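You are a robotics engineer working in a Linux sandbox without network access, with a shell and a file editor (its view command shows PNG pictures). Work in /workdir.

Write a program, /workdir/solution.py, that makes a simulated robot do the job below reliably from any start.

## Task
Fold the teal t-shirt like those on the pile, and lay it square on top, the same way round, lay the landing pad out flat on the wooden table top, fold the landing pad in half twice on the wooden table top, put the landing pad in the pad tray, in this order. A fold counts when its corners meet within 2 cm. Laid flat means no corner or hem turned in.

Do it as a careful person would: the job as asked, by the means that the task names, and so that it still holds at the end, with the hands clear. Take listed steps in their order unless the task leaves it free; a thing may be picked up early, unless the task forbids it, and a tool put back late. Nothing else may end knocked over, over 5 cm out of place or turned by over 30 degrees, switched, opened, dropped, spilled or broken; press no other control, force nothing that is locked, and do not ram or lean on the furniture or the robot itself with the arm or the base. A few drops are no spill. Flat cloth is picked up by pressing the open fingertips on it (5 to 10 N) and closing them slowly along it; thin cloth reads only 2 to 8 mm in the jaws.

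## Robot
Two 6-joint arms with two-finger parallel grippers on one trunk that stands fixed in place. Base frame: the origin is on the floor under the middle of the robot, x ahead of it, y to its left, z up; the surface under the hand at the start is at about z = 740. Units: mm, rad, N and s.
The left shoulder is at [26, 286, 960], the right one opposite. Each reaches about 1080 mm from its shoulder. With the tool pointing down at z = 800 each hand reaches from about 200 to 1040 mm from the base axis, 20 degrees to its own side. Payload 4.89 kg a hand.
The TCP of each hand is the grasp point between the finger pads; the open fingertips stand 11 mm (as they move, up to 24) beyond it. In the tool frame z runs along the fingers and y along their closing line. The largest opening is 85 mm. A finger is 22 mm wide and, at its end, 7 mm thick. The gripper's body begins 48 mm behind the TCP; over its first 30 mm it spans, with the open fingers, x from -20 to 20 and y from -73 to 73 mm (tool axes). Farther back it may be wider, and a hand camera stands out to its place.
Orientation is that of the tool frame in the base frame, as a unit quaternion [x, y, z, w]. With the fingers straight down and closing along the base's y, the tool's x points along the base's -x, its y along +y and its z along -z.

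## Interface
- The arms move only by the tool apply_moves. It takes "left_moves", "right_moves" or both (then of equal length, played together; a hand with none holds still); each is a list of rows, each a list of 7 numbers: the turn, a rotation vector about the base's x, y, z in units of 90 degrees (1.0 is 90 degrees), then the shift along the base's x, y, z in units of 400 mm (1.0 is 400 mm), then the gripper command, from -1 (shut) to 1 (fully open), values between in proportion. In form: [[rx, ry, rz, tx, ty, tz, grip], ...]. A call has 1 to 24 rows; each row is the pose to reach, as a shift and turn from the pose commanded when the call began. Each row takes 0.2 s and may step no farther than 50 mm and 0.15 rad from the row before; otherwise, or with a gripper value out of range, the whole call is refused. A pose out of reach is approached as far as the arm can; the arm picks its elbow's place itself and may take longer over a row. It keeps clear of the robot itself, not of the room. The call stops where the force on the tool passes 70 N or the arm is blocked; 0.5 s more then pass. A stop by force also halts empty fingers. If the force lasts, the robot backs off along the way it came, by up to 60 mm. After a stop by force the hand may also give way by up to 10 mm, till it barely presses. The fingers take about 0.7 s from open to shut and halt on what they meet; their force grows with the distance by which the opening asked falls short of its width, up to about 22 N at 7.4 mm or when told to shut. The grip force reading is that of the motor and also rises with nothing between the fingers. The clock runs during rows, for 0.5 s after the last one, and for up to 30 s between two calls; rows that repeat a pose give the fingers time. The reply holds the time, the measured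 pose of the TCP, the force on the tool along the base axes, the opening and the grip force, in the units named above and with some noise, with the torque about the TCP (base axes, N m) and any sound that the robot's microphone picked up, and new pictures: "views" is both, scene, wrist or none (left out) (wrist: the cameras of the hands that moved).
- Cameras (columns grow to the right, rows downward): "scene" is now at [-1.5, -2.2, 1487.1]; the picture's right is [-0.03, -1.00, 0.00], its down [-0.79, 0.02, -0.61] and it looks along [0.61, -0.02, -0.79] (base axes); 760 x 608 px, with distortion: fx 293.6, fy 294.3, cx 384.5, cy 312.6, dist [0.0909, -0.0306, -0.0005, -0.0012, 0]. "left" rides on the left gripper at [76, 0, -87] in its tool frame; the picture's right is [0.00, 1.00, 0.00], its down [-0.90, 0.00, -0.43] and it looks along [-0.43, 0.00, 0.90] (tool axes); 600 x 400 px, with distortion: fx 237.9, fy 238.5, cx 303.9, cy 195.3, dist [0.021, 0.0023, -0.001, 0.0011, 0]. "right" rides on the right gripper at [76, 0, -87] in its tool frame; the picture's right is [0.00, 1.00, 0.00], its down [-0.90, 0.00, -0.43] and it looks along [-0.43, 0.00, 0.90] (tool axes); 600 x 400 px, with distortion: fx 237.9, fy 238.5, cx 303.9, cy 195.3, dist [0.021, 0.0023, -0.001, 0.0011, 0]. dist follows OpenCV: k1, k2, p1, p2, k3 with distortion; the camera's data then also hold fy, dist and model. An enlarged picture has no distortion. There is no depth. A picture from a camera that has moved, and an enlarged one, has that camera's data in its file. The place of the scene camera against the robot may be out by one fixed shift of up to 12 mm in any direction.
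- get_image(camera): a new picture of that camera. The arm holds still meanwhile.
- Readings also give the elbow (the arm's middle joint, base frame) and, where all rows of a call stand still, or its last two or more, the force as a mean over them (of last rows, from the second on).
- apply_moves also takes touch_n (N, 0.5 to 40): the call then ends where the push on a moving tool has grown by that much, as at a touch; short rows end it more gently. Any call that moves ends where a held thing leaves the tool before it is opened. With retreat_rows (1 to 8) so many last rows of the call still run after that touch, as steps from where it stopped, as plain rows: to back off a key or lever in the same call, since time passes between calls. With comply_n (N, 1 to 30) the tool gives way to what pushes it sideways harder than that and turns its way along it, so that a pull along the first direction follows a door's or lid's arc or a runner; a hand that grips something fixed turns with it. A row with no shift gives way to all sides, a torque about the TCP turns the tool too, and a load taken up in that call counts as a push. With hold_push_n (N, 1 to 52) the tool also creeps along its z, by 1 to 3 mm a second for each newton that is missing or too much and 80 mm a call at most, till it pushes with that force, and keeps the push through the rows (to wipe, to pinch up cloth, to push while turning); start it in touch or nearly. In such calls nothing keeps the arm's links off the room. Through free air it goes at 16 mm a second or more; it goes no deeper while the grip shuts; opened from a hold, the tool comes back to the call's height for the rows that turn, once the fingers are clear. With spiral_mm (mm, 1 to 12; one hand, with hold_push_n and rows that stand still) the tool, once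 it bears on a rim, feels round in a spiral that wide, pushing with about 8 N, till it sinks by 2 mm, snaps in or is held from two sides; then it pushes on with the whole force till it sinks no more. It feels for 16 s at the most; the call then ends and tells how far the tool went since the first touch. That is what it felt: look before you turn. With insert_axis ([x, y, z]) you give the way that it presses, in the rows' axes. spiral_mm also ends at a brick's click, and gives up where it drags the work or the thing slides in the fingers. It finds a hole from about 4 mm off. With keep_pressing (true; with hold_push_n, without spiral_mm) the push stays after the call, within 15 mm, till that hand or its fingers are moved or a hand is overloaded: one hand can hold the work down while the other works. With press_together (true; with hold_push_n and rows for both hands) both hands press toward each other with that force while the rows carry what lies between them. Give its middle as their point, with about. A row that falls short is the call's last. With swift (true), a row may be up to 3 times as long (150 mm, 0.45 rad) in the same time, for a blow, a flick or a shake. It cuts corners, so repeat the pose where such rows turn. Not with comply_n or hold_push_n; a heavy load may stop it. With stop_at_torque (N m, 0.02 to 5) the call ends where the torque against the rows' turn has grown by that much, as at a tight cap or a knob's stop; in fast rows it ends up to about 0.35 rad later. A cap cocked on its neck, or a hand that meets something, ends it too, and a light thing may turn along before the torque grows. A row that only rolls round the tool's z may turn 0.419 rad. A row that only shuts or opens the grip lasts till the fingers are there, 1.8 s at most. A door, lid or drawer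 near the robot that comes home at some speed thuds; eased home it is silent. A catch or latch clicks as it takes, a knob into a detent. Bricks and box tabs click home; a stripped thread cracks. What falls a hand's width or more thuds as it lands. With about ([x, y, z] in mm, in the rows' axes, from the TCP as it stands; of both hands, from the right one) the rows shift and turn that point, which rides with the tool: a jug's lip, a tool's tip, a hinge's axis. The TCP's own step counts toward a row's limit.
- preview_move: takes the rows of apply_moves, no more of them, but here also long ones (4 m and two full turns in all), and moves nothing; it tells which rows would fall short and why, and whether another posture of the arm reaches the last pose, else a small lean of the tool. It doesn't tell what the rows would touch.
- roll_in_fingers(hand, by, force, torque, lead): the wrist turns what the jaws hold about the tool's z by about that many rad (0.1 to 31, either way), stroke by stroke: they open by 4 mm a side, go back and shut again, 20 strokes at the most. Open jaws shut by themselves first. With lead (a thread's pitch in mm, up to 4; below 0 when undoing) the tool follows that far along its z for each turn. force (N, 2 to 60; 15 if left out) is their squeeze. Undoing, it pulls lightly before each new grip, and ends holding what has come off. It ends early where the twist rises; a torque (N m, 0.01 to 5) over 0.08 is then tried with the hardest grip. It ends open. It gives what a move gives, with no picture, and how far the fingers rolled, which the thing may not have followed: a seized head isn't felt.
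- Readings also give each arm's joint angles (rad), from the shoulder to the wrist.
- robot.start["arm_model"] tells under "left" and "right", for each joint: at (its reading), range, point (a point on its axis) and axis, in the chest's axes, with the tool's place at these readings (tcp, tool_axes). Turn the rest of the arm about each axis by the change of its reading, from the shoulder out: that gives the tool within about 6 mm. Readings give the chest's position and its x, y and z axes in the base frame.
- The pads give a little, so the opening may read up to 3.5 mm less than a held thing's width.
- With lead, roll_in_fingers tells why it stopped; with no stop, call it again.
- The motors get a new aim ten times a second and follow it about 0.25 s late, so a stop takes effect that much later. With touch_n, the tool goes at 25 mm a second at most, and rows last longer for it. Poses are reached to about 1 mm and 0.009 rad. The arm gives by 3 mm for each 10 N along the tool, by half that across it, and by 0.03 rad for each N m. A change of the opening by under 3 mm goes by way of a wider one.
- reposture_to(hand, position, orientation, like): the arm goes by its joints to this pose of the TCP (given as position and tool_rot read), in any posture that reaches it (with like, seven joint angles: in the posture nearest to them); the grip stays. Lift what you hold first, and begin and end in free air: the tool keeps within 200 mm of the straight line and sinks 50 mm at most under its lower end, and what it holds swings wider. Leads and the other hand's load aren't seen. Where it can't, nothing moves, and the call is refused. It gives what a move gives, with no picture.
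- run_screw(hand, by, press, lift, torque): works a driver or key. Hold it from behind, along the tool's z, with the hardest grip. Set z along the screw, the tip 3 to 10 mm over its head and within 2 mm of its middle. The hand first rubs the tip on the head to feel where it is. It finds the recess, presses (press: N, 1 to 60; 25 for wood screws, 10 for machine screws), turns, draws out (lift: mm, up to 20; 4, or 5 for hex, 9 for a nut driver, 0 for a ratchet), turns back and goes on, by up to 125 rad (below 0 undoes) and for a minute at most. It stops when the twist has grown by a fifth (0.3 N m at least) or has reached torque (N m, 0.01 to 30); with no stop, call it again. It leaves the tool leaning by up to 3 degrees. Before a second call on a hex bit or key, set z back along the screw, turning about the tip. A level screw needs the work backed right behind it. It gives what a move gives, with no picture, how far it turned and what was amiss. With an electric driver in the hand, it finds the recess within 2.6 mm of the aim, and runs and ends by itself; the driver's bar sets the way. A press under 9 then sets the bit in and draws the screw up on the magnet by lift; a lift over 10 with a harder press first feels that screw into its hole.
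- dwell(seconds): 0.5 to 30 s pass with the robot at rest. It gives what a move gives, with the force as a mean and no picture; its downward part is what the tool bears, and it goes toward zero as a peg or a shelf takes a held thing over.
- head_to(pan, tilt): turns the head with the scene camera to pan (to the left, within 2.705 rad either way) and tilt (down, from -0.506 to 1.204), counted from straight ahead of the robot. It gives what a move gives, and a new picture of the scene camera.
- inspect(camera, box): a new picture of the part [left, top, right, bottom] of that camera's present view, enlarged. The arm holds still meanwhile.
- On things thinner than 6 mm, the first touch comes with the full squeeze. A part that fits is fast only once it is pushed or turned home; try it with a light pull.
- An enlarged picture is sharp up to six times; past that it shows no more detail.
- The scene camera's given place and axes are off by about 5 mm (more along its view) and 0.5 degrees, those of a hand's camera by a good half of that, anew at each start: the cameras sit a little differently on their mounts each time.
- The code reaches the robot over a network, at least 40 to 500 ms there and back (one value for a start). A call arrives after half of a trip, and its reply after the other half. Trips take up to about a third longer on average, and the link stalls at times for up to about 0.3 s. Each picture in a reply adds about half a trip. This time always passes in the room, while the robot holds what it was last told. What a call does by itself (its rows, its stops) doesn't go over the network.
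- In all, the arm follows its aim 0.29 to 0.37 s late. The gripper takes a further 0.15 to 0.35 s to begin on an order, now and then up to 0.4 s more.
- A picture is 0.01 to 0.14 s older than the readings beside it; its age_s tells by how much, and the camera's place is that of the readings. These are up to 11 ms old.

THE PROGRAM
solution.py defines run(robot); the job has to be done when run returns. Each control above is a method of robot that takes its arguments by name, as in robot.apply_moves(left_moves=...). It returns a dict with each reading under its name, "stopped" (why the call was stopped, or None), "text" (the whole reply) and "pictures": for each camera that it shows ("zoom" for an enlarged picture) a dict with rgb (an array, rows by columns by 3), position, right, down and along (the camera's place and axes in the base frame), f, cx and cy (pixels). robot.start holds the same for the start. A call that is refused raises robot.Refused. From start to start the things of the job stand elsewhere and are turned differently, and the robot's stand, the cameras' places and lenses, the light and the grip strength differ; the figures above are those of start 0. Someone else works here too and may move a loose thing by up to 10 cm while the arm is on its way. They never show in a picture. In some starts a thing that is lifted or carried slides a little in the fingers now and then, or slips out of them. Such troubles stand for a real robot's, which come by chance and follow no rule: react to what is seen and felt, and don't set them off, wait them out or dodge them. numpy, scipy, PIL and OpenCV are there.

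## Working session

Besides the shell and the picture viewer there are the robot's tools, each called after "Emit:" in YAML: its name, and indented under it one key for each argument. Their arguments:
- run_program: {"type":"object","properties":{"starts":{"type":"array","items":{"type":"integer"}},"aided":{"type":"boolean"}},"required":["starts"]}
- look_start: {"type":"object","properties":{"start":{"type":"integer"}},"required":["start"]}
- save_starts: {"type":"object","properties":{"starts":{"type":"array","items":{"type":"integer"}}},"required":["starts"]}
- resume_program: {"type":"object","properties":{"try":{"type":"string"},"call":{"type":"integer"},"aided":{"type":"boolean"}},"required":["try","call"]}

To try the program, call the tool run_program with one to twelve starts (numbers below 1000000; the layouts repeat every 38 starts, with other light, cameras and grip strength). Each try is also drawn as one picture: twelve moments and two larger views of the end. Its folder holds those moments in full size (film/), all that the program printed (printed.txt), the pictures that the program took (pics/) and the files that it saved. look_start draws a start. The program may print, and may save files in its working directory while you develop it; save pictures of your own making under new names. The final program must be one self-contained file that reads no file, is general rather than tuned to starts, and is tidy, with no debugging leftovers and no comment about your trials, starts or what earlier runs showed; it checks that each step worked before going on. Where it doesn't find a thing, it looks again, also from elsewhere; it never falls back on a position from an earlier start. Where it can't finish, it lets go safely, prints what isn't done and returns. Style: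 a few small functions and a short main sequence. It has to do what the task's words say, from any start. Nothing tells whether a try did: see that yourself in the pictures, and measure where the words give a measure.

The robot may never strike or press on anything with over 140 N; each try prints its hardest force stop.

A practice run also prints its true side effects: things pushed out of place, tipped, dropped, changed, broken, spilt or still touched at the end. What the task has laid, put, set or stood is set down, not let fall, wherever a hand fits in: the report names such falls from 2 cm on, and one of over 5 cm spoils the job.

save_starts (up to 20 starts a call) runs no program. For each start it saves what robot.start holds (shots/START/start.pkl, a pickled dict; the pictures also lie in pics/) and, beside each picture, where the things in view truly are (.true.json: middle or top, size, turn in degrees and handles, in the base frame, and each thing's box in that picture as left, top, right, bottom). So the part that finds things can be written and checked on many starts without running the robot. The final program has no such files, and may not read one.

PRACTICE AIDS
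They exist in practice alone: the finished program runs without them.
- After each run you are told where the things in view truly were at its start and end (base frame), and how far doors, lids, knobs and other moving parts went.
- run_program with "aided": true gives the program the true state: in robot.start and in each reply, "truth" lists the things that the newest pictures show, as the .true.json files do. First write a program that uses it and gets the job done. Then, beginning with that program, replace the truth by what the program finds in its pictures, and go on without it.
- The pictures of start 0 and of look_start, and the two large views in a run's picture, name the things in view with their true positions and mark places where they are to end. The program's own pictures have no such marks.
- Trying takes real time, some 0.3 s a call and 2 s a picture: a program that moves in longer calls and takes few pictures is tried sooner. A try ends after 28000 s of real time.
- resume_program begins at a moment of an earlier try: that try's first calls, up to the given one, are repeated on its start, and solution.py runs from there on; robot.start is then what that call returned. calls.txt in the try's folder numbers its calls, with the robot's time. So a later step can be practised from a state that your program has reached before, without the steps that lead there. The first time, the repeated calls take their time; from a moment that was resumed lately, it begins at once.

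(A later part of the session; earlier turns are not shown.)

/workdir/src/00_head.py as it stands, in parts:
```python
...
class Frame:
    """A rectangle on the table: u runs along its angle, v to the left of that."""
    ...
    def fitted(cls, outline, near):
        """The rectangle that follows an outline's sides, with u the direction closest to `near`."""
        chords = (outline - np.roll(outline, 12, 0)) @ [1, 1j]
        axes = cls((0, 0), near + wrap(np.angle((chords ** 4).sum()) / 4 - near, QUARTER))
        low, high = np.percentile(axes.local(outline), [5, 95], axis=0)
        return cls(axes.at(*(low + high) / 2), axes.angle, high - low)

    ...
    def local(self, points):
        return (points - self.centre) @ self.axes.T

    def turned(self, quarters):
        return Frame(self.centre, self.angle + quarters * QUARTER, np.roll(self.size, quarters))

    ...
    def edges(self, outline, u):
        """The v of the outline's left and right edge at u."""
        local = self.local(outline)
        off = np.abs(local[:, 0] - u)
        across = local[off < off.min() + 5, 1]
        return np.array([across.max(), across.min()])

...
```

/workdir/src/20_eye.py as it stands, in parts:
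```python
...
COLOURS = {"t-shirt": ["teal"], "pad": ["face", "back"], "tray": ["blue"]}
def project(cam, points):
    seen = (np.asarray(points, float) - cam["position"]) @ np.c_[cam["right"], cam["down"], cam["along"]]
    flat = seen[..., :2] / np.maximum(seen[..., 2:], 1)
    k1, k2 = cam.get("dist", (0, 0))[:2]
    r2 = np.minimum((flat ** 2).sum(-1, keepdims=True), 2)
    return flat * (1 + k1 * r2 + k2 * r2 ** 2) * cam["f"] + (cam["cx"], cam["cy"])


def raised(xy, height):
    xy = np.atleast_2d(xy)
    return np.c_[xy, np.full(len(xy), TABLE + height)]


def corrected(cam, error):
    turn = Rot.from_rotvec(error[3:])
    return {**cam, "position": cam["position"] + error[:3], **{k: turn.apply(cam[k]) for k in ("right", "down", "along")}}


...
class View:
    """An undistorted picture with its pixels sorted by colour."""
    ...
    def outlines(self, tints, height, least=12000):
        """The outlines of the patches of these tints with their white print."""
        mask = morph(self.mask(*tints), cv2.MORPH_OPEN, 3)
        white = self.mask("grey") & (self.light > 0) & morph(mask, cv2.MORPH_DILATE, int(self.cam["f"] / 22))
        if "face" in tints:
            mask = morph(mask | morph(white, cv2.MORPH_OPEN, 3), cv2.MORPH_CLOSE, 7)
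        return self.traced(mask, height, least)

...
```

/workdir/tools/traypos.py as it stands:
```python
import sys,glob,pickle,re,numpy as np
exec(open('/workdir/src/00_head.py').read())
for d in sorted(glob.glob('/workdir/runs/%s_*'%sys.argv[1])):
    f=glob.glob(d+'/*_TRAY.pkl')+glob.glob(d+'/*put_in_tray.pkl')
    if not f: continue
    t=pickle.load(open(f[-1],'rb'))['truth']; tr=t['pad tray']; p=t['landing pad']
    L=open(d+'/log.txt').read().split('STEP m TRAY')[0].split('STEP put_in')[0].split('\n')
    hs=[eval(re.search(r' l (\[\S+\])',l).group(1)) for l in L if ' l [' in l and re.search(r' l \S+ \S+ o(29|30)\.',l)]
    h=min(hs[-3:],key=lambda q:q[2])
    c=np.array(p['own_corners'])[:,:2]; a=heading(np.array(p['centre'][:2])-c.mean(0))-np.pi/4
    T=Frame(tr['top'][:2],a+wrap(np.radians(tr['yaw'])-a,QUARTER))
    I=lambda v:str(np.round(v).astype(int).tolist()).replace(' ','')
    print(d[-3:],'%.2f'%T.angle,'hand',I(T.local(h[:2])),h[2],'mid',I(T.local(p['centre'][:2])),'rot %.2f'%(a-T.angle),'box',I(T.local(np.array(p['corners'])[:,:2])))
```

```bash
cd /workdir && cat dev/quick.py; echo ------; cat dev/spy.py; echo -----; cat dev/padonly.py; echo ----; cat tools/build.sh tools/qb.sh tools/m.sh tools/rb.sh tools/pad.sh tools/steps.sh; ls -t dev | head -20; ls tools
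```

```text
def quick_survey(bench):
    s = bench.arms.robot; s.bench = bench
    bench.eye.error = np.array(ERRS[K])
    bench.arms.park(); bench.eye.turn(0)
    bench.table = hull(np.vstack(bench.eye.look().outlines(["wood"], 0)))
    bench.seen["pile"] = Frame(np.add(s.truth["wooden table top"]["top"][:2], (-160, -405)), 0, (229, 189)).rim()

def run(robot):
    bench = Bench(Spy(robot))
    try:
        quick_survey(bench); dump(bench); trial(bench)
    except Exception as e:
        print("Gave up", traceback.format_exc()[-600:] if not isinstance(e, Failed) else e)

class V:
    hand, d, high, rad, lean, end, out, yaw, drift = "left", 1, 60, 0, -0.5, 180, 0, 0, 0
    hang, ends, us, insets, pace, low, mid = (0, 0), (-0.6, -0.6), (-5, 1), (17, 17), 20, 24, 15
    def __init__(s, **k): s.__dict__.update(k)

def vswing(P, frame, half, deg, out=None, up=0, lean=None):
    s, turn = SIDE[P.hand], np.radians(deg)
    height = np.interp(turn, (0, 0.35 * max(1, P.high / 60), np.pi - 0.54 * max(1, P.high / 75), np.pi), (11, P.high, P.high, P.low)) + up
    L = np.interp(turn, (0, 0.5), (0.6, P.lean)) if lean is None else lean
    spoke = Frame(frame.at(-P.d * (75 + P.mid * np.sin(turn))), frame.angle + s * (QUARTER - P.d * turn))
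    r = np.sqrt(half ** 2 - height ** 2) + P.rad * np.sin(turn) + (P.out * min(1, turn / 2.5) if out is None else out)
    other = HANDS[P.hand == "left"]
    return {P.hand: pose(spoke.at(r), height, spoke.angle - (P.d < 0) * s * np.pi + P.yaw * s * P.d * min(1, turn / 2), L * P.d * s * spoke.axes[1]), other: parked(other)}

def axes_of(P, laid): return np.array([SIDE[P.hand] * laid.axes[1], -P.d * laid.axes[0]])

def meas(bench, P, laid, tag, pic=False):
    bench.eye.look(laid.rim(), 20)
    if pic: bench.arms.robot.keep(tag)
    c = true_corners(bench)[P.order]
    l = (c[:, :2] - c[0, :2]) @ axes_of(P, laid).T
    z = c[:, 2].max() - 740
    print("STEP m", tag, I(l[1:]), "%.0f" % spread(c), "z%d" % z if z > 6 else "")

_abreast = abreast
def vfold(bench, P):
    global abreast
    def leaned(frame, half, u, height, lean=0.0, v=0.0, turns=ALONG, opening=0.0):
        part = lean / -0.6
        return {h: _abreast(frame, half, P.d * u, height, P.hang[i] + part * (P.d * P.ends[i] - P.hang[i]), v, turns, opening)[h] for i, h in enumerate(HANDS)}
    outline = bench.find("pad", 2)
    flat = Frame.fitted(outline, 0)
    left, right = flat.edges(outline, 0)
    s = SIDE[P.hand]
    c = flat.local(true_corners(bench)[:, :2])
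    P.order = [int(np.argmax(c @ (a * P.d, b * s))) for a, b in ((-1, -1), (1, -1), (1, 1), (-1, 1))]
    bench.take("pad", flat.at(P.us[0], left - P.insets[0]), flat.at(P.us[1], right + P.insets[1]), turns=(s * QUARTER,) * 2 if P.d > 0 else ALONG)
    abreast = leaned
    way = np.add(DOUBLED, np.outer((1, 1, 0.5, 0), (0, 0, 0, -P.drift)))
    wish = Frame((560, 0), -0.5 * s, (190, 380)) if P.d > 0 else Frame((490, 80 * s), 0, (190, 380))
    try: laid = bench.lay("pad", wish, way, lambda f: [vswing(P, f, 175, deg) for deg in (57, 115, 172)])
    finally: abreast = _abreast
    other = HANDS[P.hand == "left"]
    bench.arms.let_go(26, [other])
    bench.arms.go({other: moved(bench.arms.at(other), 100 * UP)}, {other: parked(other)})
    bench.eye.look(laid.rim()); bench.arms.robot.keep("once")
    c = true_corners(bench)[P.order, :2] @ axes_of(P, laid).T
    print("STEP m pairs", I(c[1] - c[0]), I(c[2] - c[3]), "#%d" % bench.arms.robot.calls)
    return laid, abs(laid.local(bench.arms.at(P.hand)[:2])[1])

def vroll(bench, P, laid, half, a=0, b=None, **k):
    b = P.end if b is None else b
    bench.arms.go(*(vswing(P, laid, half, deg, **k) for deg in np.linspace(a, b, int(abs(b - a) / 10.01) + 2)[1:]), pace=P.pace)

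def tread(bench, P, laid, u, v, z, du, dv=0):
    arms, h = bench.arms, P.hand
    ax = axes_of(P, laid); tip = true_corners(bench)[P.order[0], :2]
    at = lambda f, z: {h: pose(tip + (u + f * du, v + f * dv) @ ax, z, laid.angle)}
    arms.go(at(0, 70)); arms.go(at(0, z), pace=12); meas(bench, P, laid, "down")
    for f in (0.5, 1): arms.go(at(f, z), pace=5); meas(bench, P, laid, "+")
    arms.go(at(1, 70), pace=12); meas(bench, P, laid, "off")

def trial(bench):
    print("VAR", P.__dict__)
    attempt(3, lay_flat, bench)
    laid, half = vfold(bench, P)
    vroll(bench, P, laid, half); meas(bench, P, laid, "roll", True)
    go = lambda **k: bench.arms.go(vswing(P, laid, half, P.end, **k), pace=15)
    for a in getattr(P, "then", "").split():
        if a[:2] == "an": P.end = int(a[2:])
        if a[:2] == "ou": P.out = int(a[2:])
        go(); meas(bench, P, laid, a)
    bench.arms.let_go(26)
    for t in getattr(P, "T", []): tread(bench, P, laid, *t)
    pack = Frame.fitted(bench.find("pad", 10), laid.angle + SIDE[P.hand] * QUARTER); bench.arms.robot.keep("end")
    if P.hand == "left": put_in_tray(bench, pack)

def tread(bench, P, laid, u, v, z, du, dv=0, tag="tread"):
    arms, h = bench.arms, P.hand
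    ax = axes_of(P, laid); tip = true_corners(bench)[P.order[0], :2]
    at = lambda f, z: {h: pose(tip + (u + f * du, v + f * dv) @ ax, z, laid.angle)}
    arms.go(at(0, 110), at(0, 50)); arms.go(at(0, z), at(0, z), at(0.5, z), at(1, z), at(1, z), at(1, z), at(1, 60), pace=12); meas(bench, P, laid, tag)

def vtow(bench, P, pack):
    outline = bench.seen["pad"]
    tray = Frame.fitted(bench.find("tray", TRAY_RIM - 10), heading(bench.seen["tray"].mean(0) - pack.at(-200)))
    IN, WIDE, TV, LEAN = P.G[:4]
    fold = pack.turned(-1).edges(outline, -TV)[0]
    grip = {"left": pose(pack.at(fold - IN + WIDE / 2, TV), 8, pack.angle - QUARTER, LEAN * pack.axes[0], WIDE)}
    bench.approach("pad", grip)
    bench.pinch(grip, None if "sym" in P.G else pack.centre)
    meas(bench, P, pack.turned(-1), "turn%.1f o%.1f" % (tray.angle - pack.angle, bench.arms.opening("left")))
    conf = bench.eye.confirm
    bench.eye.confirm = lambda *a: meas(bench, P, Frame(bench.arms.at("left")[:2] - 80 * tray.axes[0], tray.angle - QUARTER, (200, 200)), "o%.1f" % bench.arms.opening("left"), True)
    bench.tow("left", pack, Frame(tray.at(0, 0), tray.angle), "tray", [(-150, TRAY_RIM + 20), (-41, TRAY_RIM), (14, 12)] if "low" in P.G else INTO_TRAY)
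    bench.eye.confirm = conf
    bench.arms.go({"left": moved(bench.arms.at("left"), (0, 150, 150))})
    meas(bench, P, tray.turned(-1), "TRAY", True)
    return tray.turned(-1)

def trial(bench):
    print("VAR", P.G)
    attempt(3, lay_flat, bench)
    laid, half = vfold(bench, P)
    vroll(bench, P, laid, half); meas(bench, P, laid, "roll")
    bench.arms.let_go(26)
    tread(bench, P, laid, *P.T)
    pack = Frame.fitted(bench.find("pad", 10), laid.angle + SIDE[P.hand] * QUARTER); bench.arms.robot.keep("table")
    laid = vtow(bench, P, pack)
    for t in P.TT: tread(bench, P, laid, *t, tag=str(t))
    bench.find("pad", 10); bench.arms.robot.keep("end")

def vtow(bench, P, pack):
    outline = bench.seen["pad"]; arms = bench.arms
    tray = Frame.fitted(bench.find("tray", 20), 0.45)
    IN, WIDE, TV, DIAG, HIGH = P.G[:5]
    fold = pack.turned(-1).edges(outline, -TV)[0]
    grip = {"left": pose(pack.at(fold - IN + WIDE / 2, TV), 8, pack.angle - QUARTER, opening=WIDE)}
    bench.approach("pad", grip)
    bench.pinch(grip, pack.at(0, TV))
    meas(bench, P, pack.turned(-1), "turn%.1f o%.1f" % (tray.angle - pack.angle, arms.opening("left")))
    def at(back, z): return {"left": pose(tray.at(118 - IN - back, TV - 10 - DIAG * back), z, tray.angle + 0.1 - QUARTER)}
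    run_up = np.clip(-tray.local(pack.centre)[0] - 60, 200, 300)
    arms.go({"left": moved(arms.at("left"), 45 * UP)}, at(run_up, TRAY_RIM + 20 + HIGH), pace=18)
    meas(bench, P, Frame(arms.at("left")[:2] - 80 * tray.axes[0], tray.angle - QUARTER, (200, 200)), "o%.1f" % arms.opening("left"), True)
    arms.go(at(165, TRAY_RIM + 20 + HIGH), at(65, TRAY_RIM + HIGH), at(0, 12), pace=16)
    arms.let_go(30)
    arms.go({"left": moved(arms.at("left"), (0, 0, 100))}, {"left": parked("left")})
    meas(bench, P, tray.turned(-1), "TRAY", True)
    return tray.turned(-1)

def trial(bench):
    print("VAR", P.G)
    attempt(3, lay_flat, bench)
    laid, half = vfold(bench, P)
    rest = farthest(bench.eye.look(laid.rim()).outlines(COLOURS["pad"], 3)[0], laid.angle - QUARTER / 2)
    vroll(bench, P, laid, half); meas(bench, P, laid, "roll")
    bench.arms.let_go(26)
    for n in range(3):
        outline = bench.find("pad", 10); pack = Frame.fitted(outline, laid.angle + QUARTER)
        over = pack.local(rest) - pack.local(farthest(bench.eye.view.outlines(COLOURS["pad"], 3)[0], laid.angle - QUARTER / 2))
        if over[0] < 4 or n == 2: break
        p = pose(pack.at(pack.turned(-1).edges(outline, 10)[0] - 30, -10), 11, laid.angle)
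        q = moved(p, np.r_[(over[0] + 1, 3) @ pack.axes, 0])
        bench.arms.go(*({"left": moved(p, z * UP)} for z in (120, 40)))
        bench.arms.go(*({"left": x} for x in (p, p, (p + q) / 2, q, q, q, moved(q, 50 * UP))), pace=12)
        meas(bench, P, laid, "tr" + I(over) + I((p[:2] - true_corners(bench)[1, :2]) @ pack.axes.T))
    bench.arms.robot.keep("table")
    laid = vtow(bench, P, pack)
    for t in P.TT: tread(bench, P, laid, *t, tag=str(t))
    bench.arms.robot.keep("end")
------


import pickle, time, sys, os, re, traceback
T0 = time.time(); BUDGET = 9999
STD = ("time_s", "left_", "right_", "chest", "head", "left joints", "right joints", "stops so far")
np.set_printoptions(suppress=True, precision=2, linewidth=200)
I = lambda v: str(np.round(v).astype(int).tolist()).replace(" ", "")
_m = re.search(r"start(\d+)", os.getcwd()); K = int(_m.group(1)) if _m else 0


class Spy:
    def __init__(s, robot):
        s.r = robot; s.start = robot.start; s.Refused = robot.Refused; s.truth = {}; s.n = 0; s.calls = 0; s.last = robot.start; s.zoom = None
        sys.stdout = open("log.txt", "w", buffering=1)
        s.note(robot.start)

    def note(s, r):
        t = r.get("truth") or []
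        for o in t if isinstance(t, list) else t.get("things", []):
            if o["name"].startswith("folded") and o["centre"][2] < 760: continue
            s.truth.setdefault(o["name"], {}).update(o)
            old = s.truth.get("_" + o["name"])
            if "corners" in o and (old is None or np.abs(np.array(old) - o["own_corners"]).max() > 2):
                s.truth["_" + o["name"]] = o["own_corners"]
                print("    TRUE", o["name"][:4], str([o["own_corners"], o.get("neck"), o["top_z"], o["lies_open"]]).replace(".0,", ",").replace(".0]", "]").replace(" ", ""))

    def __getattr__(s, name):
        def call(**kw):
            if s.last["time_s"] - s.start["time_s"] > BUDGET: raise TimeoutError("budget")
            r = getattr(s.r, name)(**kw)
            s.calls += 1
            if name == "apply_moves":
                s.last = r
                for l in r["text"].split("\n"):
                    if not l.startswith(STD): print("   ! call", s.calls, l[:200])
                s.say("   hold" if "hold_push_n" in kw else "      ")
            s.zoom = r.get("pictures", {}).get("zoom", s.zoom)
            s.note(r)
            return r
        return call

    def say(s, tag=""):
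        L = s.last
        print(tag, "#%d t=%.0f w=%.0f" % (s.calls, L["time_s"], time.time() - T0), *["%s %s F%s o%.1f g%.0f" % (h[0], I(L[h + "_position"]), I(L[h + "_wrist_force"]), L[h + "_opening"], L[h + "_grip_force"]) for h in HANDS])

    def keep(s, name):
        s.n += 1
        name = "%02d_%s" % (s.n, name)
        pickle.dump({**s.zoom, "truth": s.truth, "error": s.bench.eye.error}, open(name + ".pkl", "wb"))
        cv2.imwrite(name + ".png", s.zoom["rgb"][:, :, ::-1])


FITS = []
_fitted = Frame.fitted.__func__
def _fit(cls, outline, near):
    FITS.append(_fitted(cls, outline, near)); return FITS[-1]
Frame.fitted = classmethod(_fit)


def spread(c3):
    d = np.linalg.norm(c3[:, None] - c3, axis=2)
    return d.max() if d.max() < 250 else np.sort(d)[:, 1].max()


def watched(step):
    def inner(bench, *a, **k):
        s = bench.arms.robot; s.bench = bench; name = step.__name__; verdict = "ok"; out = None
        print("BEGIN", name, "#%d" % s.calls)
        try:
            out = step(bench, *a, **k)
            return out
        except Exception as e:
            verdict = "FAIL " + str(e); raise
        finally:
            if name in ("draw_out", "shake_out") and verdict == "ok": Frame.fitted(bench.find("pad", 2), 0)
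            if name == "fold_once" and verdict == "ok": bench.eye.look(out.rim()); FITS.append(out.turned(1))
            if name != "even_corners": s.keep(name)
            f = FITS[-1] if FITS else Frame((0, 0), 0); t = ""
            shirt = name in SHIRT_STEPS
            o = s.truth.get("teal t-shirt" if shirt else "landing pad")
            if name == "corner_stack": f = a[0]; t = "seen %s %s " % (I(out[0]), I(out[1])) if out else ""
            if name == "even_corners" and out is not None: t = "apart %.0f " % out
            if o and name != "survey":
                c3 = np.array(o["own_corners"]); c = f.local(c3[:, :2])
                if shirt: t = "corners %s neck %s" % (I(c), I(f.local(o["neck"][:2])))
                elif name in ("lay_flat", "draw_out", "hang_out", "shake_out"): t = "sides " + I(np.linalg.norm(c - np.roll(c, 1, 0), axis=1)) + " diag " + I(np.linalg.norm(c[:2] - c[2:], axis=1)) + " turn %.1f" % heading((c3[3] - c3[0])[:2])
                elif name == "fold_once": t = "pairs %s %s max %.0f" % (I(c[0] - c[3]), I(c[1] - c[2]), spread(c3))
                elif name == "corner_stack": t += "true %s z %s max %.0f" % (I(c[[1, 2, 3, 0]]), I(c3[[1, 2, 3, 0], 2] - 740), spread(c3))
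                elif name == "take_doubled": t = "centres top %.1f bottom %.1f" % (c[:2, 0].mean(), c[2:, 0].mean())
                else: t += "up %s max %.0f" % (I(c[[2, 3, 0]] - c[1]), spread(c3))
                t += " top %d open %.2f" % (o["top_z"] - 740, o["lies_open"])
            if o and name in ("survey", "stack"): t += " pile " + I(f.local(s.truth["folded teal t-shirt"]["centre"][:2]))
            print("STEP", name, "t=%.0f" % s.last["time_s"], I(f.centre), "%.2f" % f.angle, "size", I(f.size), t, verdict)
    inner.__name__ = step.__name__
    return inner


SHIRT_STEPS = ("survey", "fold_sides", "fold_across", "stack")
for _n in SHIRT_STEPS + ("hang_out", "draw_out", "shake_out", "lay_flat", "fold_once", "fold_again", "corner_stack", "even_corners", "put_in_tray"): globals()[_n] = watched(globals()[_n])
_run = run
def run(robot):
    try: _run(Spy(robot))
    except Exception: print("Gave up", traceback.format_exc()[-400:].replace("\n", "|"))
-----

def dump(bench):
    a = bench.arms
    o = bench.find("t-shirt", 3); c = o.mean(0); p = bench.seen["pile"].mean(0)
    a.go({"right": pose(c, 100, 0, opening=48)}, {"right": pose(c, 0, 0, opening=48)})
    now = a.at("right"); a.play([{"right": moved(now, opening=x)} for x in (48, 0, 0)], hold_push_n=7.5)
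    a.go({"right": pose(c + (0, -100), 330)}, {"right": pose(p + (0, -200), 330)}, {"right": pose(p + (0, -200), 300, opening=60)}, pace=46)
    del bench.seen["t-shirt"]

def snap(bench, name, places, height=10):
    bench.eye.look(places, height); bench.arms.robot.keep(name)

def run(robot):
    bench = Bench(Spy(robot))
    try:
        survey(bench); dump(bench); trial(bench)
    except Exception as e:
        print("Gave up", traceback.format_exc()[-600:] if not isinstance(e, Failed) else e)

STARTS = [76, 78, 79, 80, 83, 84, 85, 86, 88, 89, 92, 98]
VAR = STARTS.index(K) if K in STARTS else 0

def hand_snap(bench, name, hands=HANDS, box=(100, 30, 500, 330)):
    for h in hands:
        bench.eye.robot.inspect(camera=h, box=list(box)); bench.arms.robot.keep(name + "_" + h)

def true_corners(bench):
    return np.array(bench.arms.robot.truth["landing pad"]["own_corners"])


def trial(bench, first=True):
    pad = attempt(1, fold_pad, bench, iter([first]))
    tray = attempt(2, put_in_tray, bench, pad)
    attempt(2, even_corners, bench, tray.angle + 2.5 * QUARTER, TRAY_FLOOR)
    bench.find("pad", 10); bench.arms.robot.keep("end")

def note(bench, tag, f, pic=True):
    arms = bench.arms
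    bench.eye.look(Frame(f.centre, f.angle, (380, 260)).rim(), 40)
    if pic: arms.robot.keep(tag)
    c = true_corners(bench)
    print("STEP", tag, I(f.local(c[:, :2])), I(c[:, 2] - 740), "d03", I(np.r_[f.local(c[0, :2]) - f.local(c[3, :2]), c[0, 2] - c[3, 2]]), "d12", I(np.r_[f.local(c[1, :2]) - f.local(c[2, :2]), c[1, 2] - c[2, 2]]), arms.opening("left"), arms.opening("right"), "T %.1f" % arms.tension(), "top", arms.robot.truth["landing pad"]["top_z"] - 740)

----
#!/bin/sh
cd /workdir && cat src/*.py "$@" > solution.py && python3 -m py_compile solution.py && wc -l solution.py
#!/bin/sh
cd /workdir && tools/build.sh dev/spy.py dev/padonly.py dev/errs.py dev/quick.py "$@"; date
#!/bin/sh
cd /workdir; for d in runs/$1_*; do printf "%s " ${d#*start}; grep -E "^(STEP (m |lay_flat.*FAIL|put_in)|VAR|Gave|   !|[A-Za-z]*Error)" $d/log.txt | sed -E "s/^STEP m //; s/^STEP lay_flat.*/flatFAIL/; s/^STEP put_in_tray.* up/TRAY/; s/ top [0-9]+ open [0-9.]+//; s/^VAR //; s/'//g; s/\],\[/ /g; s/\[\[/(/; s/\]\]/)/; s/, /,/g; s/: /:/g; s/ +$//" | cut -c1-150 | tr '\n' ';'; echo; done; date
#!/bin/sh
cd /workdir && tools/build.sh dev/spy.py dev/padonly.py dev/errs.py dev/res.py "$@"; date
#!/bin/sh
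/workdir/tools/steps.sh $1 'hang|lay_flat|fold_once|fold_again|nudge|put_in' | sed -E 's/ open [0-9.]*//; s/size \S+ //; s/^hang_out.*FAIL/h:/; /^hang_out/d; s/^hang .*d03 (\S+) d12 (\S+) .*/H \1 \2/; s/ diag / /; s/ turn \S+ top / z/; s/ FAIL the pad does not lie flat/ FAIL/; s/^VAR //; s/, /,/g; s/stopped in row//; s/: the force on the tool passed its limit at//' | tr '\n' ' ' | sed "s/== /\n/g; s/fold_once //g; s/fold_again up/T/g; s/put_in_tray up/TRAY/g; s/lay_flat sides//g; s/the pad's corners were not free/in/g; s/ top [0-9][0-9] / /g"; echo; date
#!/bin/sh
# steps.sh RUN [pattern]
cd /workdir; for d in runs/$1_*; do echo "== ${d#*start} L$(( ${d#*start} % 38 ))"; grep -E "^(STEP (${2:-.})|VAR|Gave|   !|[A-Za-z]*Error)" $d/log.txt | sed -E 's/^STEP //; s/t=[0-9]+ \[[-0-9,]*\] [-0-9.]* //; s/size \[0,0\] //; s/ ok$//; s/; the commanded.*//; s/ \(the readings.*//; /^(corner_stack|take_d)/s/ top [0-9]+ open [0-9.]+//; s/^corner_stack/ cs/' | cut -c1-170; done
x.py
quick.py
v60.py
v59.py
v58.py
v57.py
errs.py
padonly.py
spy.py
v51.py
v50.py
v49.py
v46.py
v45.py
v43.py
v42.py
v41.py
v40.py
v36.py
v31.py
build.sh
calchk.py
crop.py
ed.py
errs.py
feas.py
fitarm.py
grips.py
hang.py
last.sh
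layers.py
lib.py
m.sh
mont.py
pad.sh
plan.py
probe.py
probe2.py
qb.sh
rb.sh
starts.py
starts2.py
steps.sh
sub.py
toptest.py
trace.py
traypos.py
vis.py
```

```bash
cd /workdir && tools/m.sh 061; cat dev/x.py; python3 tools/traypos.py 061; ls runs/061_start80
```

```text
114 (36,56,55,0.3,45);pairs [-10,1] [-17,-4] #48;roll (-14,7 -8,0 -30,2) 31;tr[22,2][116,90] (-15,7 -8,-1 -25,-1) 25;turn-0.9 o3.4 (-16,5 -9,0 -26,0) 26;o3.4 (-16,3 -11,2 -26,0) 26;TRAY (-18,5 -16,6 -25,2) 25 z9;(40,160,12,0,12) (-18,5 -16,6 -25,2) 25 z9;
116 (36,56,70,0,0);pairs [-10,1] [-20,-4] #48;roll (-11,3 -7,1 -28,1) 28;tr[18,1][115,89] (-12,3 -8,-1 -26,0) 26;turn-0.7 o4.0 (-12,2 -8,-1 -26,-3) 26;o4.0 (-13,0 -10,1 -28,-2) 28;TRAY (-3,3 -6,5 -17,4) 19 z10;(130,70,13,-12,0) (-2,3 -5,6 -16,4) 17 z9;
117 (36,56,70,0.3,20);pairs [-13,3] [-19,-6] #48;roll (-15,6 -9,4 -30,4) 30;tr[18,0][119,90] (-15,4 -10,4 -27,4) 28;turn-1.0 o3.8 (-16,3 -10,3 -28,1) 28;o3.5 (-16,-1 -12,3 -28,-1) 28;TRAY (-17,5 -15,9 -28,8) 29 z10;(40,160,12,0,12) (-17,5 -15,9 -28,8) 29 z10;
118 (36,56,55,0.3,20);pairs [-9,2] [-18,-4] #49;roll (-11,3 -11,4 -31,3) 32;tr[20,0][118,90] (-11,3 -11,4 -26,2) 26;turn-0.6 o4.3 (-13,2 -12,3 -26,0) 26;o3.4 (-13,5 -11,11 -24,10) 27;TRAY (-10,5 -9,12 -15,5) 17 z10;(130,70,13,-12,0) (-10,5 -9,12 -15,5) 17 z10;
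140 (36,56,55,0.3,0);pairs [-9,2] [-20,-5] #50;roll (-11,4 -20,4 -39,2) 39;tr[28,3][127,91] (-11,3 -20,4 -14,-11) 21;tr[5,15][143,84] (-11,3 -20,4 -14,-11) 21;turn-1.1 o7.6 (-11,3 -19,1 -13,-16) 21;o4.0 (-10,2 -19,5 -9,-11) 19;TRAY (2,8 -6,17 -4,1) 18 z10;(40,160,12,0,12) (2,8 -6,18 -9,11) 19 z10;
76 (36,56,55,0,0);flatFAIL;   ! call 44 stopped in row 7 (right hand):the force on the tool passed its limit at 70 N (the readings are from after the stop); the commanded pose i;flatFAIL;flatFAIL;Gave up the pad does not lie flat;
78 (30,50,55,0.3,0);pairs [-8,2] [-18,-4] #50;roll (-11,5 -18,5 -36,5) 36;tr[27,0][129,92] (-11,5 -17,4 -17,-1) 18;tr[8,8][144,89] (-11,5 -17,4 -17,-1) 18;turn-0.7 o4.2 (-12,4 -19,5 -7,5) 20;o3.5 (-13,2 -20,1 -7,3) 20 z7;TRAY (1,8 -7,13 8,10) 16 z10;(40,160,12,0,12) (1,7 -8,12 8,9) 16 z10;
79 (36,56,55,0.3,0);pairs [-11,1] [-18,-6] #49;roll (-14,5 -17,2 -36,3) 36;tr[26,1][129,90] (-14,5 -17,1 -15,-10) 18;tr[4,14][142,86] (-14,5 -17,1 -13,-11) 18;turn-1.0 o4.0 (-15,3 -19,3 -14,-10) 19;o3.5 (-14,2 -19,7 -12,-5) 20;TRAY (2,7 -3,14 -1,2) 15 z10;(130,70,13,-12,0) (2,7 -3,14 -1,2) 15 z10;
80 (36,56,70,0.3,0);pairs [-9,3] [-18,-3] #49;roll (-13,7 -12,4 -31,4) 31;tr[22,0][132,91] (-13,7 -12,4 1,-14) 25;turn-0.6 o13.3 (-14,6 -12,4 0,-17) 27;o13.3 (-10,12 -9,11 -6,-14) 27;TRAY (-1,8 14,1 23,-27) 42 z8;(40,160,12,0,12) (-1,8 14,1 23,-27) 42 z8;
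89 (36,56,55,0.5,0);flatFAIL;pairs [-10,2] [-18,-2] #75;roll (-12,3 -13,2 -34,2) 34;tr[22,3][126,91] (-12,3 -13,2 -24,0) 24;tr[11,5][131,88] (-12,3 -13,1 -17,-4) 18;turn-1.3 o3.6 (-12,1 -13,0 -18,-6) 19;o3.4 (-12,2 -16,7 -20,0) 20;TRAY (-3,6 -8,13 -9,6) 16 z10;(130,70,13,-12,0) (-3,6 -8,13 -9,6) 16 z10;
92 (30,50,70,0.3,0);   ! call 27 stopped in row 7 (left hand):the force on the tool passed its limit at 70 N (the readings are from after the stop); the commanded pose is;pairs [-9,2] [-16,-2] #57;roll (-11,4 -10,-1 -31,-1) 31;tr[22,6][132,86] (-11,4 -10,-1 -12,-12) 17;turn-0.8 o3.9 (-11,4 -9,0 -11,-13) 18;o3.9 (-12,1 -9,-3 -8,-17) 18;TRAY (0,7 -2,4 -4,-11) 19 z9;(40,160,12,0,12) (0,7 -2,4 -5,-7) 16 z10;
98 (36,56,55,0,20);pairs [-11,2] [-20,-1] #57;roll (-14,5 -11,3 -31,3) 32;tr[21,0][118,88] (-14,4 -10,1 -26,3) 27;turn-0.4 o7.3 (-14,3 -11,1 -27,3) 27;o3.2 (-14,4 -11,4 -27,7) 28;TRAY (-8,8 -5,7 -15,10) 19 z10;(130,70,13,-12,0) (-8,8 -5,7 -15,10) 19 z10;
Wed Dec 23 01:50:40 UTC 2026

STARTS = [76, 78, 79, 80, 116, 117, 118, 140, 89, 92, 98, 114]
VAR = STARTS.index(K); BUDGET = 240
G = [(36, 56, 55, 0, 0), (30, 50, 55, 0.3, 0), (36, 56, 55, 0.3, 0), (36, 56, 70, 0.3, 0), (36, 56, 70, 0, 0), (36, 56, 70, 0.3, 20), (36, 56, 55, 0.3, 20), (36, 56, 55, 0.3, 0),
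     (36, 56, 55, 0.5, 0), (30, 50, 70, 0.3, 0), (36, 56, 55, 0, 20), (36, 56, 55, 0.3, 45)][VAR]
TT = [[(130, 70, 13, -12, 0)], [(40, 160, 12, 0, 12)]][VAR % 2]
P = V(high=45, end=181, G=G, TT=TT)
114 0.16 hand [84,50] 776 mid [16,1] rot 0.08 box [[-80,94],[-74,-94],[67,-83],[98,95]]
116 0.30 hand [86,62] 774 mid [5,10] rot -0.07 box [[-72,114],[-99,-69],[42,-83],[103,91]]
117 0.02 hand [83,63] 776 mid [8,4] rot 0.01 box [[-91,-82],[53,-86],[100,91],[-79,100]]
118 0.45 hand [87,41] 776 mid [16,-6] rot -0.04 box [[-76,94],[-84,-92],[101,-92],[103,83]]
140 -0.10 hand [78,48] 779 mid [18,4] rot -0.08 box [[-81,-84],[104,-94],[113,92],[-68,105]]
t78 0.30 hand [90,45] 778 mid [13,-4] rot -0.14 box [[-70,105],[-85,-85],[95,-105],[99,78]]
t79 0.00 hand [88,50] 776 mid [13,5] rot -0.11 box [[-85,-79],[98,-95],[89,88],[-73,109]]
t80 0.45 hand [88,57] 774 mid [5,6] rot -0.25 box [[-67,128],[-112,-53],[77,-95],[106,80]]
t89 -0.26 hand [78,45] 777 mid [16,-12] rot 0.07 box [[-70,-108],[117,-86],[90,90],[-89,73]]
t92 0.23 hand [82,64] 778 mid [1,-2] rot -0.07 box [[-77,105],[-96,-96],[86,-101],[91,87]]
t98 0.59 hand [89,41] 779 mid [11,12] rot -0.25 box [[-54,128],[-104,-48],[70,-98],[96,71]]
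01_hang_out.pkl
01_hang_out.png
02_lay_flat.pkl
02_lay_flat.png
03_once.pkl
03_once.png
04_table.pkl
04_table.png
05_o13.3.pkl
05_o13.3.png
06_TRAY.pkl
06_TRAY.png
07_end.pkl
07_end.png
calls.txt
film
film.png
log.txt
pics
printed.txt
solution.py
```

```bash
cd /workdir && cat tools/lib.py; cat tools/mont.py; cat > /tmp/e.py <<'E'
import sys,pickle,glob
sys.path.insert(0,'tools')
src=''.join(open(f).read() for f in sorted(glob.glob('src/*.py')))
exec(src)
ims=[]
for k in (114,117,98,78,80,92):
    f=glob.glob(f'runs/061_start{k}/*_table.pkl')[0]
    z=pickle.load(open(f,'rb')); v=View(corrected(z,z['error']))
    o=v.outlines(COLOURS['pad'],10)[0]
    im=z['rgb'][:,:,::-1].copy()
    cv2.polylines(im,[np.int32(project(v.cam,raised(o,10)))],True,(0,255,0),1)
    for c in z['truth']['landing pad']['own_corners']:
        cv2.circle(im,tuple(np.int32(project(v.cam,c))),3,(255,0,0),-1)
    ims.append(cv2.resize(im,(600,500)))
    p=Frame.fitted(o,1.07); print(k,p.size,p.angle,[np.round(p.turned(-1).edges(o,-x)[0]-p.local(np.array(z['truth']['landing pad']['own_corners'])[1,:2])[0]) for x in (-70,-40,-10,20,55,70)])
cv2.imwrite('/tmp/m.png',np.vstack([np.hstack(ims[:3]),np.hstack(ims[3:])]))
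E
python3 /tmp/e.py
```

```text
import glob,pickle,json,sys,time
for _f in sorted(glob.glob('/workdir/src/*.py')): exec(open(_f).read())
np.set_printoptions(suppress=True,precision=1,linewidth=200)
def loadcam(png):
    c=json.load(open(png[:-4]+'.json')); c={k:(np.array(v) if isinstance(v,list) else v) for k,v in c.items()}
    c['rgb']=cv2.imread(png)[:,:,::-1]; return c

def loadview(pkl):
    z=pickle.load(open(pkl,'rb')); hand=z['position'][2]<1400
    return View(corrected(z,z['error']*(not hand))), z['truth']
import sys,cv2,numpy as np
out=sys.argv[1]; cols=int(sys.argv[2]); w=int(sys.argv[3]); fs=sys.argv[4:]
ims=[]
for f in fs:
    if "*" in f: continue
    im=cv2.imread(f); s=w/im.shape[1]; im=cv2.resize(im,(w,int(im.shape[0]*s)),interpolation=cv2.INTER_AREA if s<1 else cv2.INTER_CUBIC)
    cv2.putText(im,'/'.join(f.split('/')[-2:])[:-4],(4,14),0,.45,(0,255,255),1); ims.append(im)
rows=[]
for k in range(0,len(ims),cols):
    r=ims[k:k+cols]; H=max(i.shape[0] for i in r)
    r=[np.pad(i,((0,H-i.shape[0]),(0,0),(0,0))) for i in r]+[np.zeros((H,w,3),np.uint8)]*(cols-len(r))
    rows.append(np.hstack(r))
cv2.imwrite(out,np.vstack(rows))
114 [195.56887613 193.71362353] 1.0232349483685301 [np.float64(171.0), np.float64(168.0), np.float64(166.0), np.float64(163.0), np.float64(159.0), np.float64(158.0)]
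117 [196.32426562 190.70165383] 0.990430224744997 [np.float64(169.0), np.float64(165.0), np.float64(163.0), np.float64(160.0), np.float64(155.0), np.float64(154.0)]
98 [197.07766087 192.47782668] 0.9914388590727432 [np.float64(170.0), np.float64(167.0), np.float64(165.0), np.float64(162.0), np.float64(159.0), np.float64(158.0)]
78 [194.61754559 194.59010871] 1.024713916235643 [np.float64(175.0), np.float64(174.0), np.float64(174.0), np.float64(171.0), np.float64(164.0), np.float64(163.0)]
80 [200.66684487 201.36155858] 1.0777425752543037 [np.float64(188.0), np.float64(186.0), np.float64(184.0), np.float64(182.0), np.float64(175.0), np.float64(175.0)]
92 [194.99071592 200.37238949] 1.0377591276693046 [np.float64(178.0), np.float64(176.0), np.float64(175.0), np.float64(171.0), np.float64(166.0), np.float64(166.0)]
```

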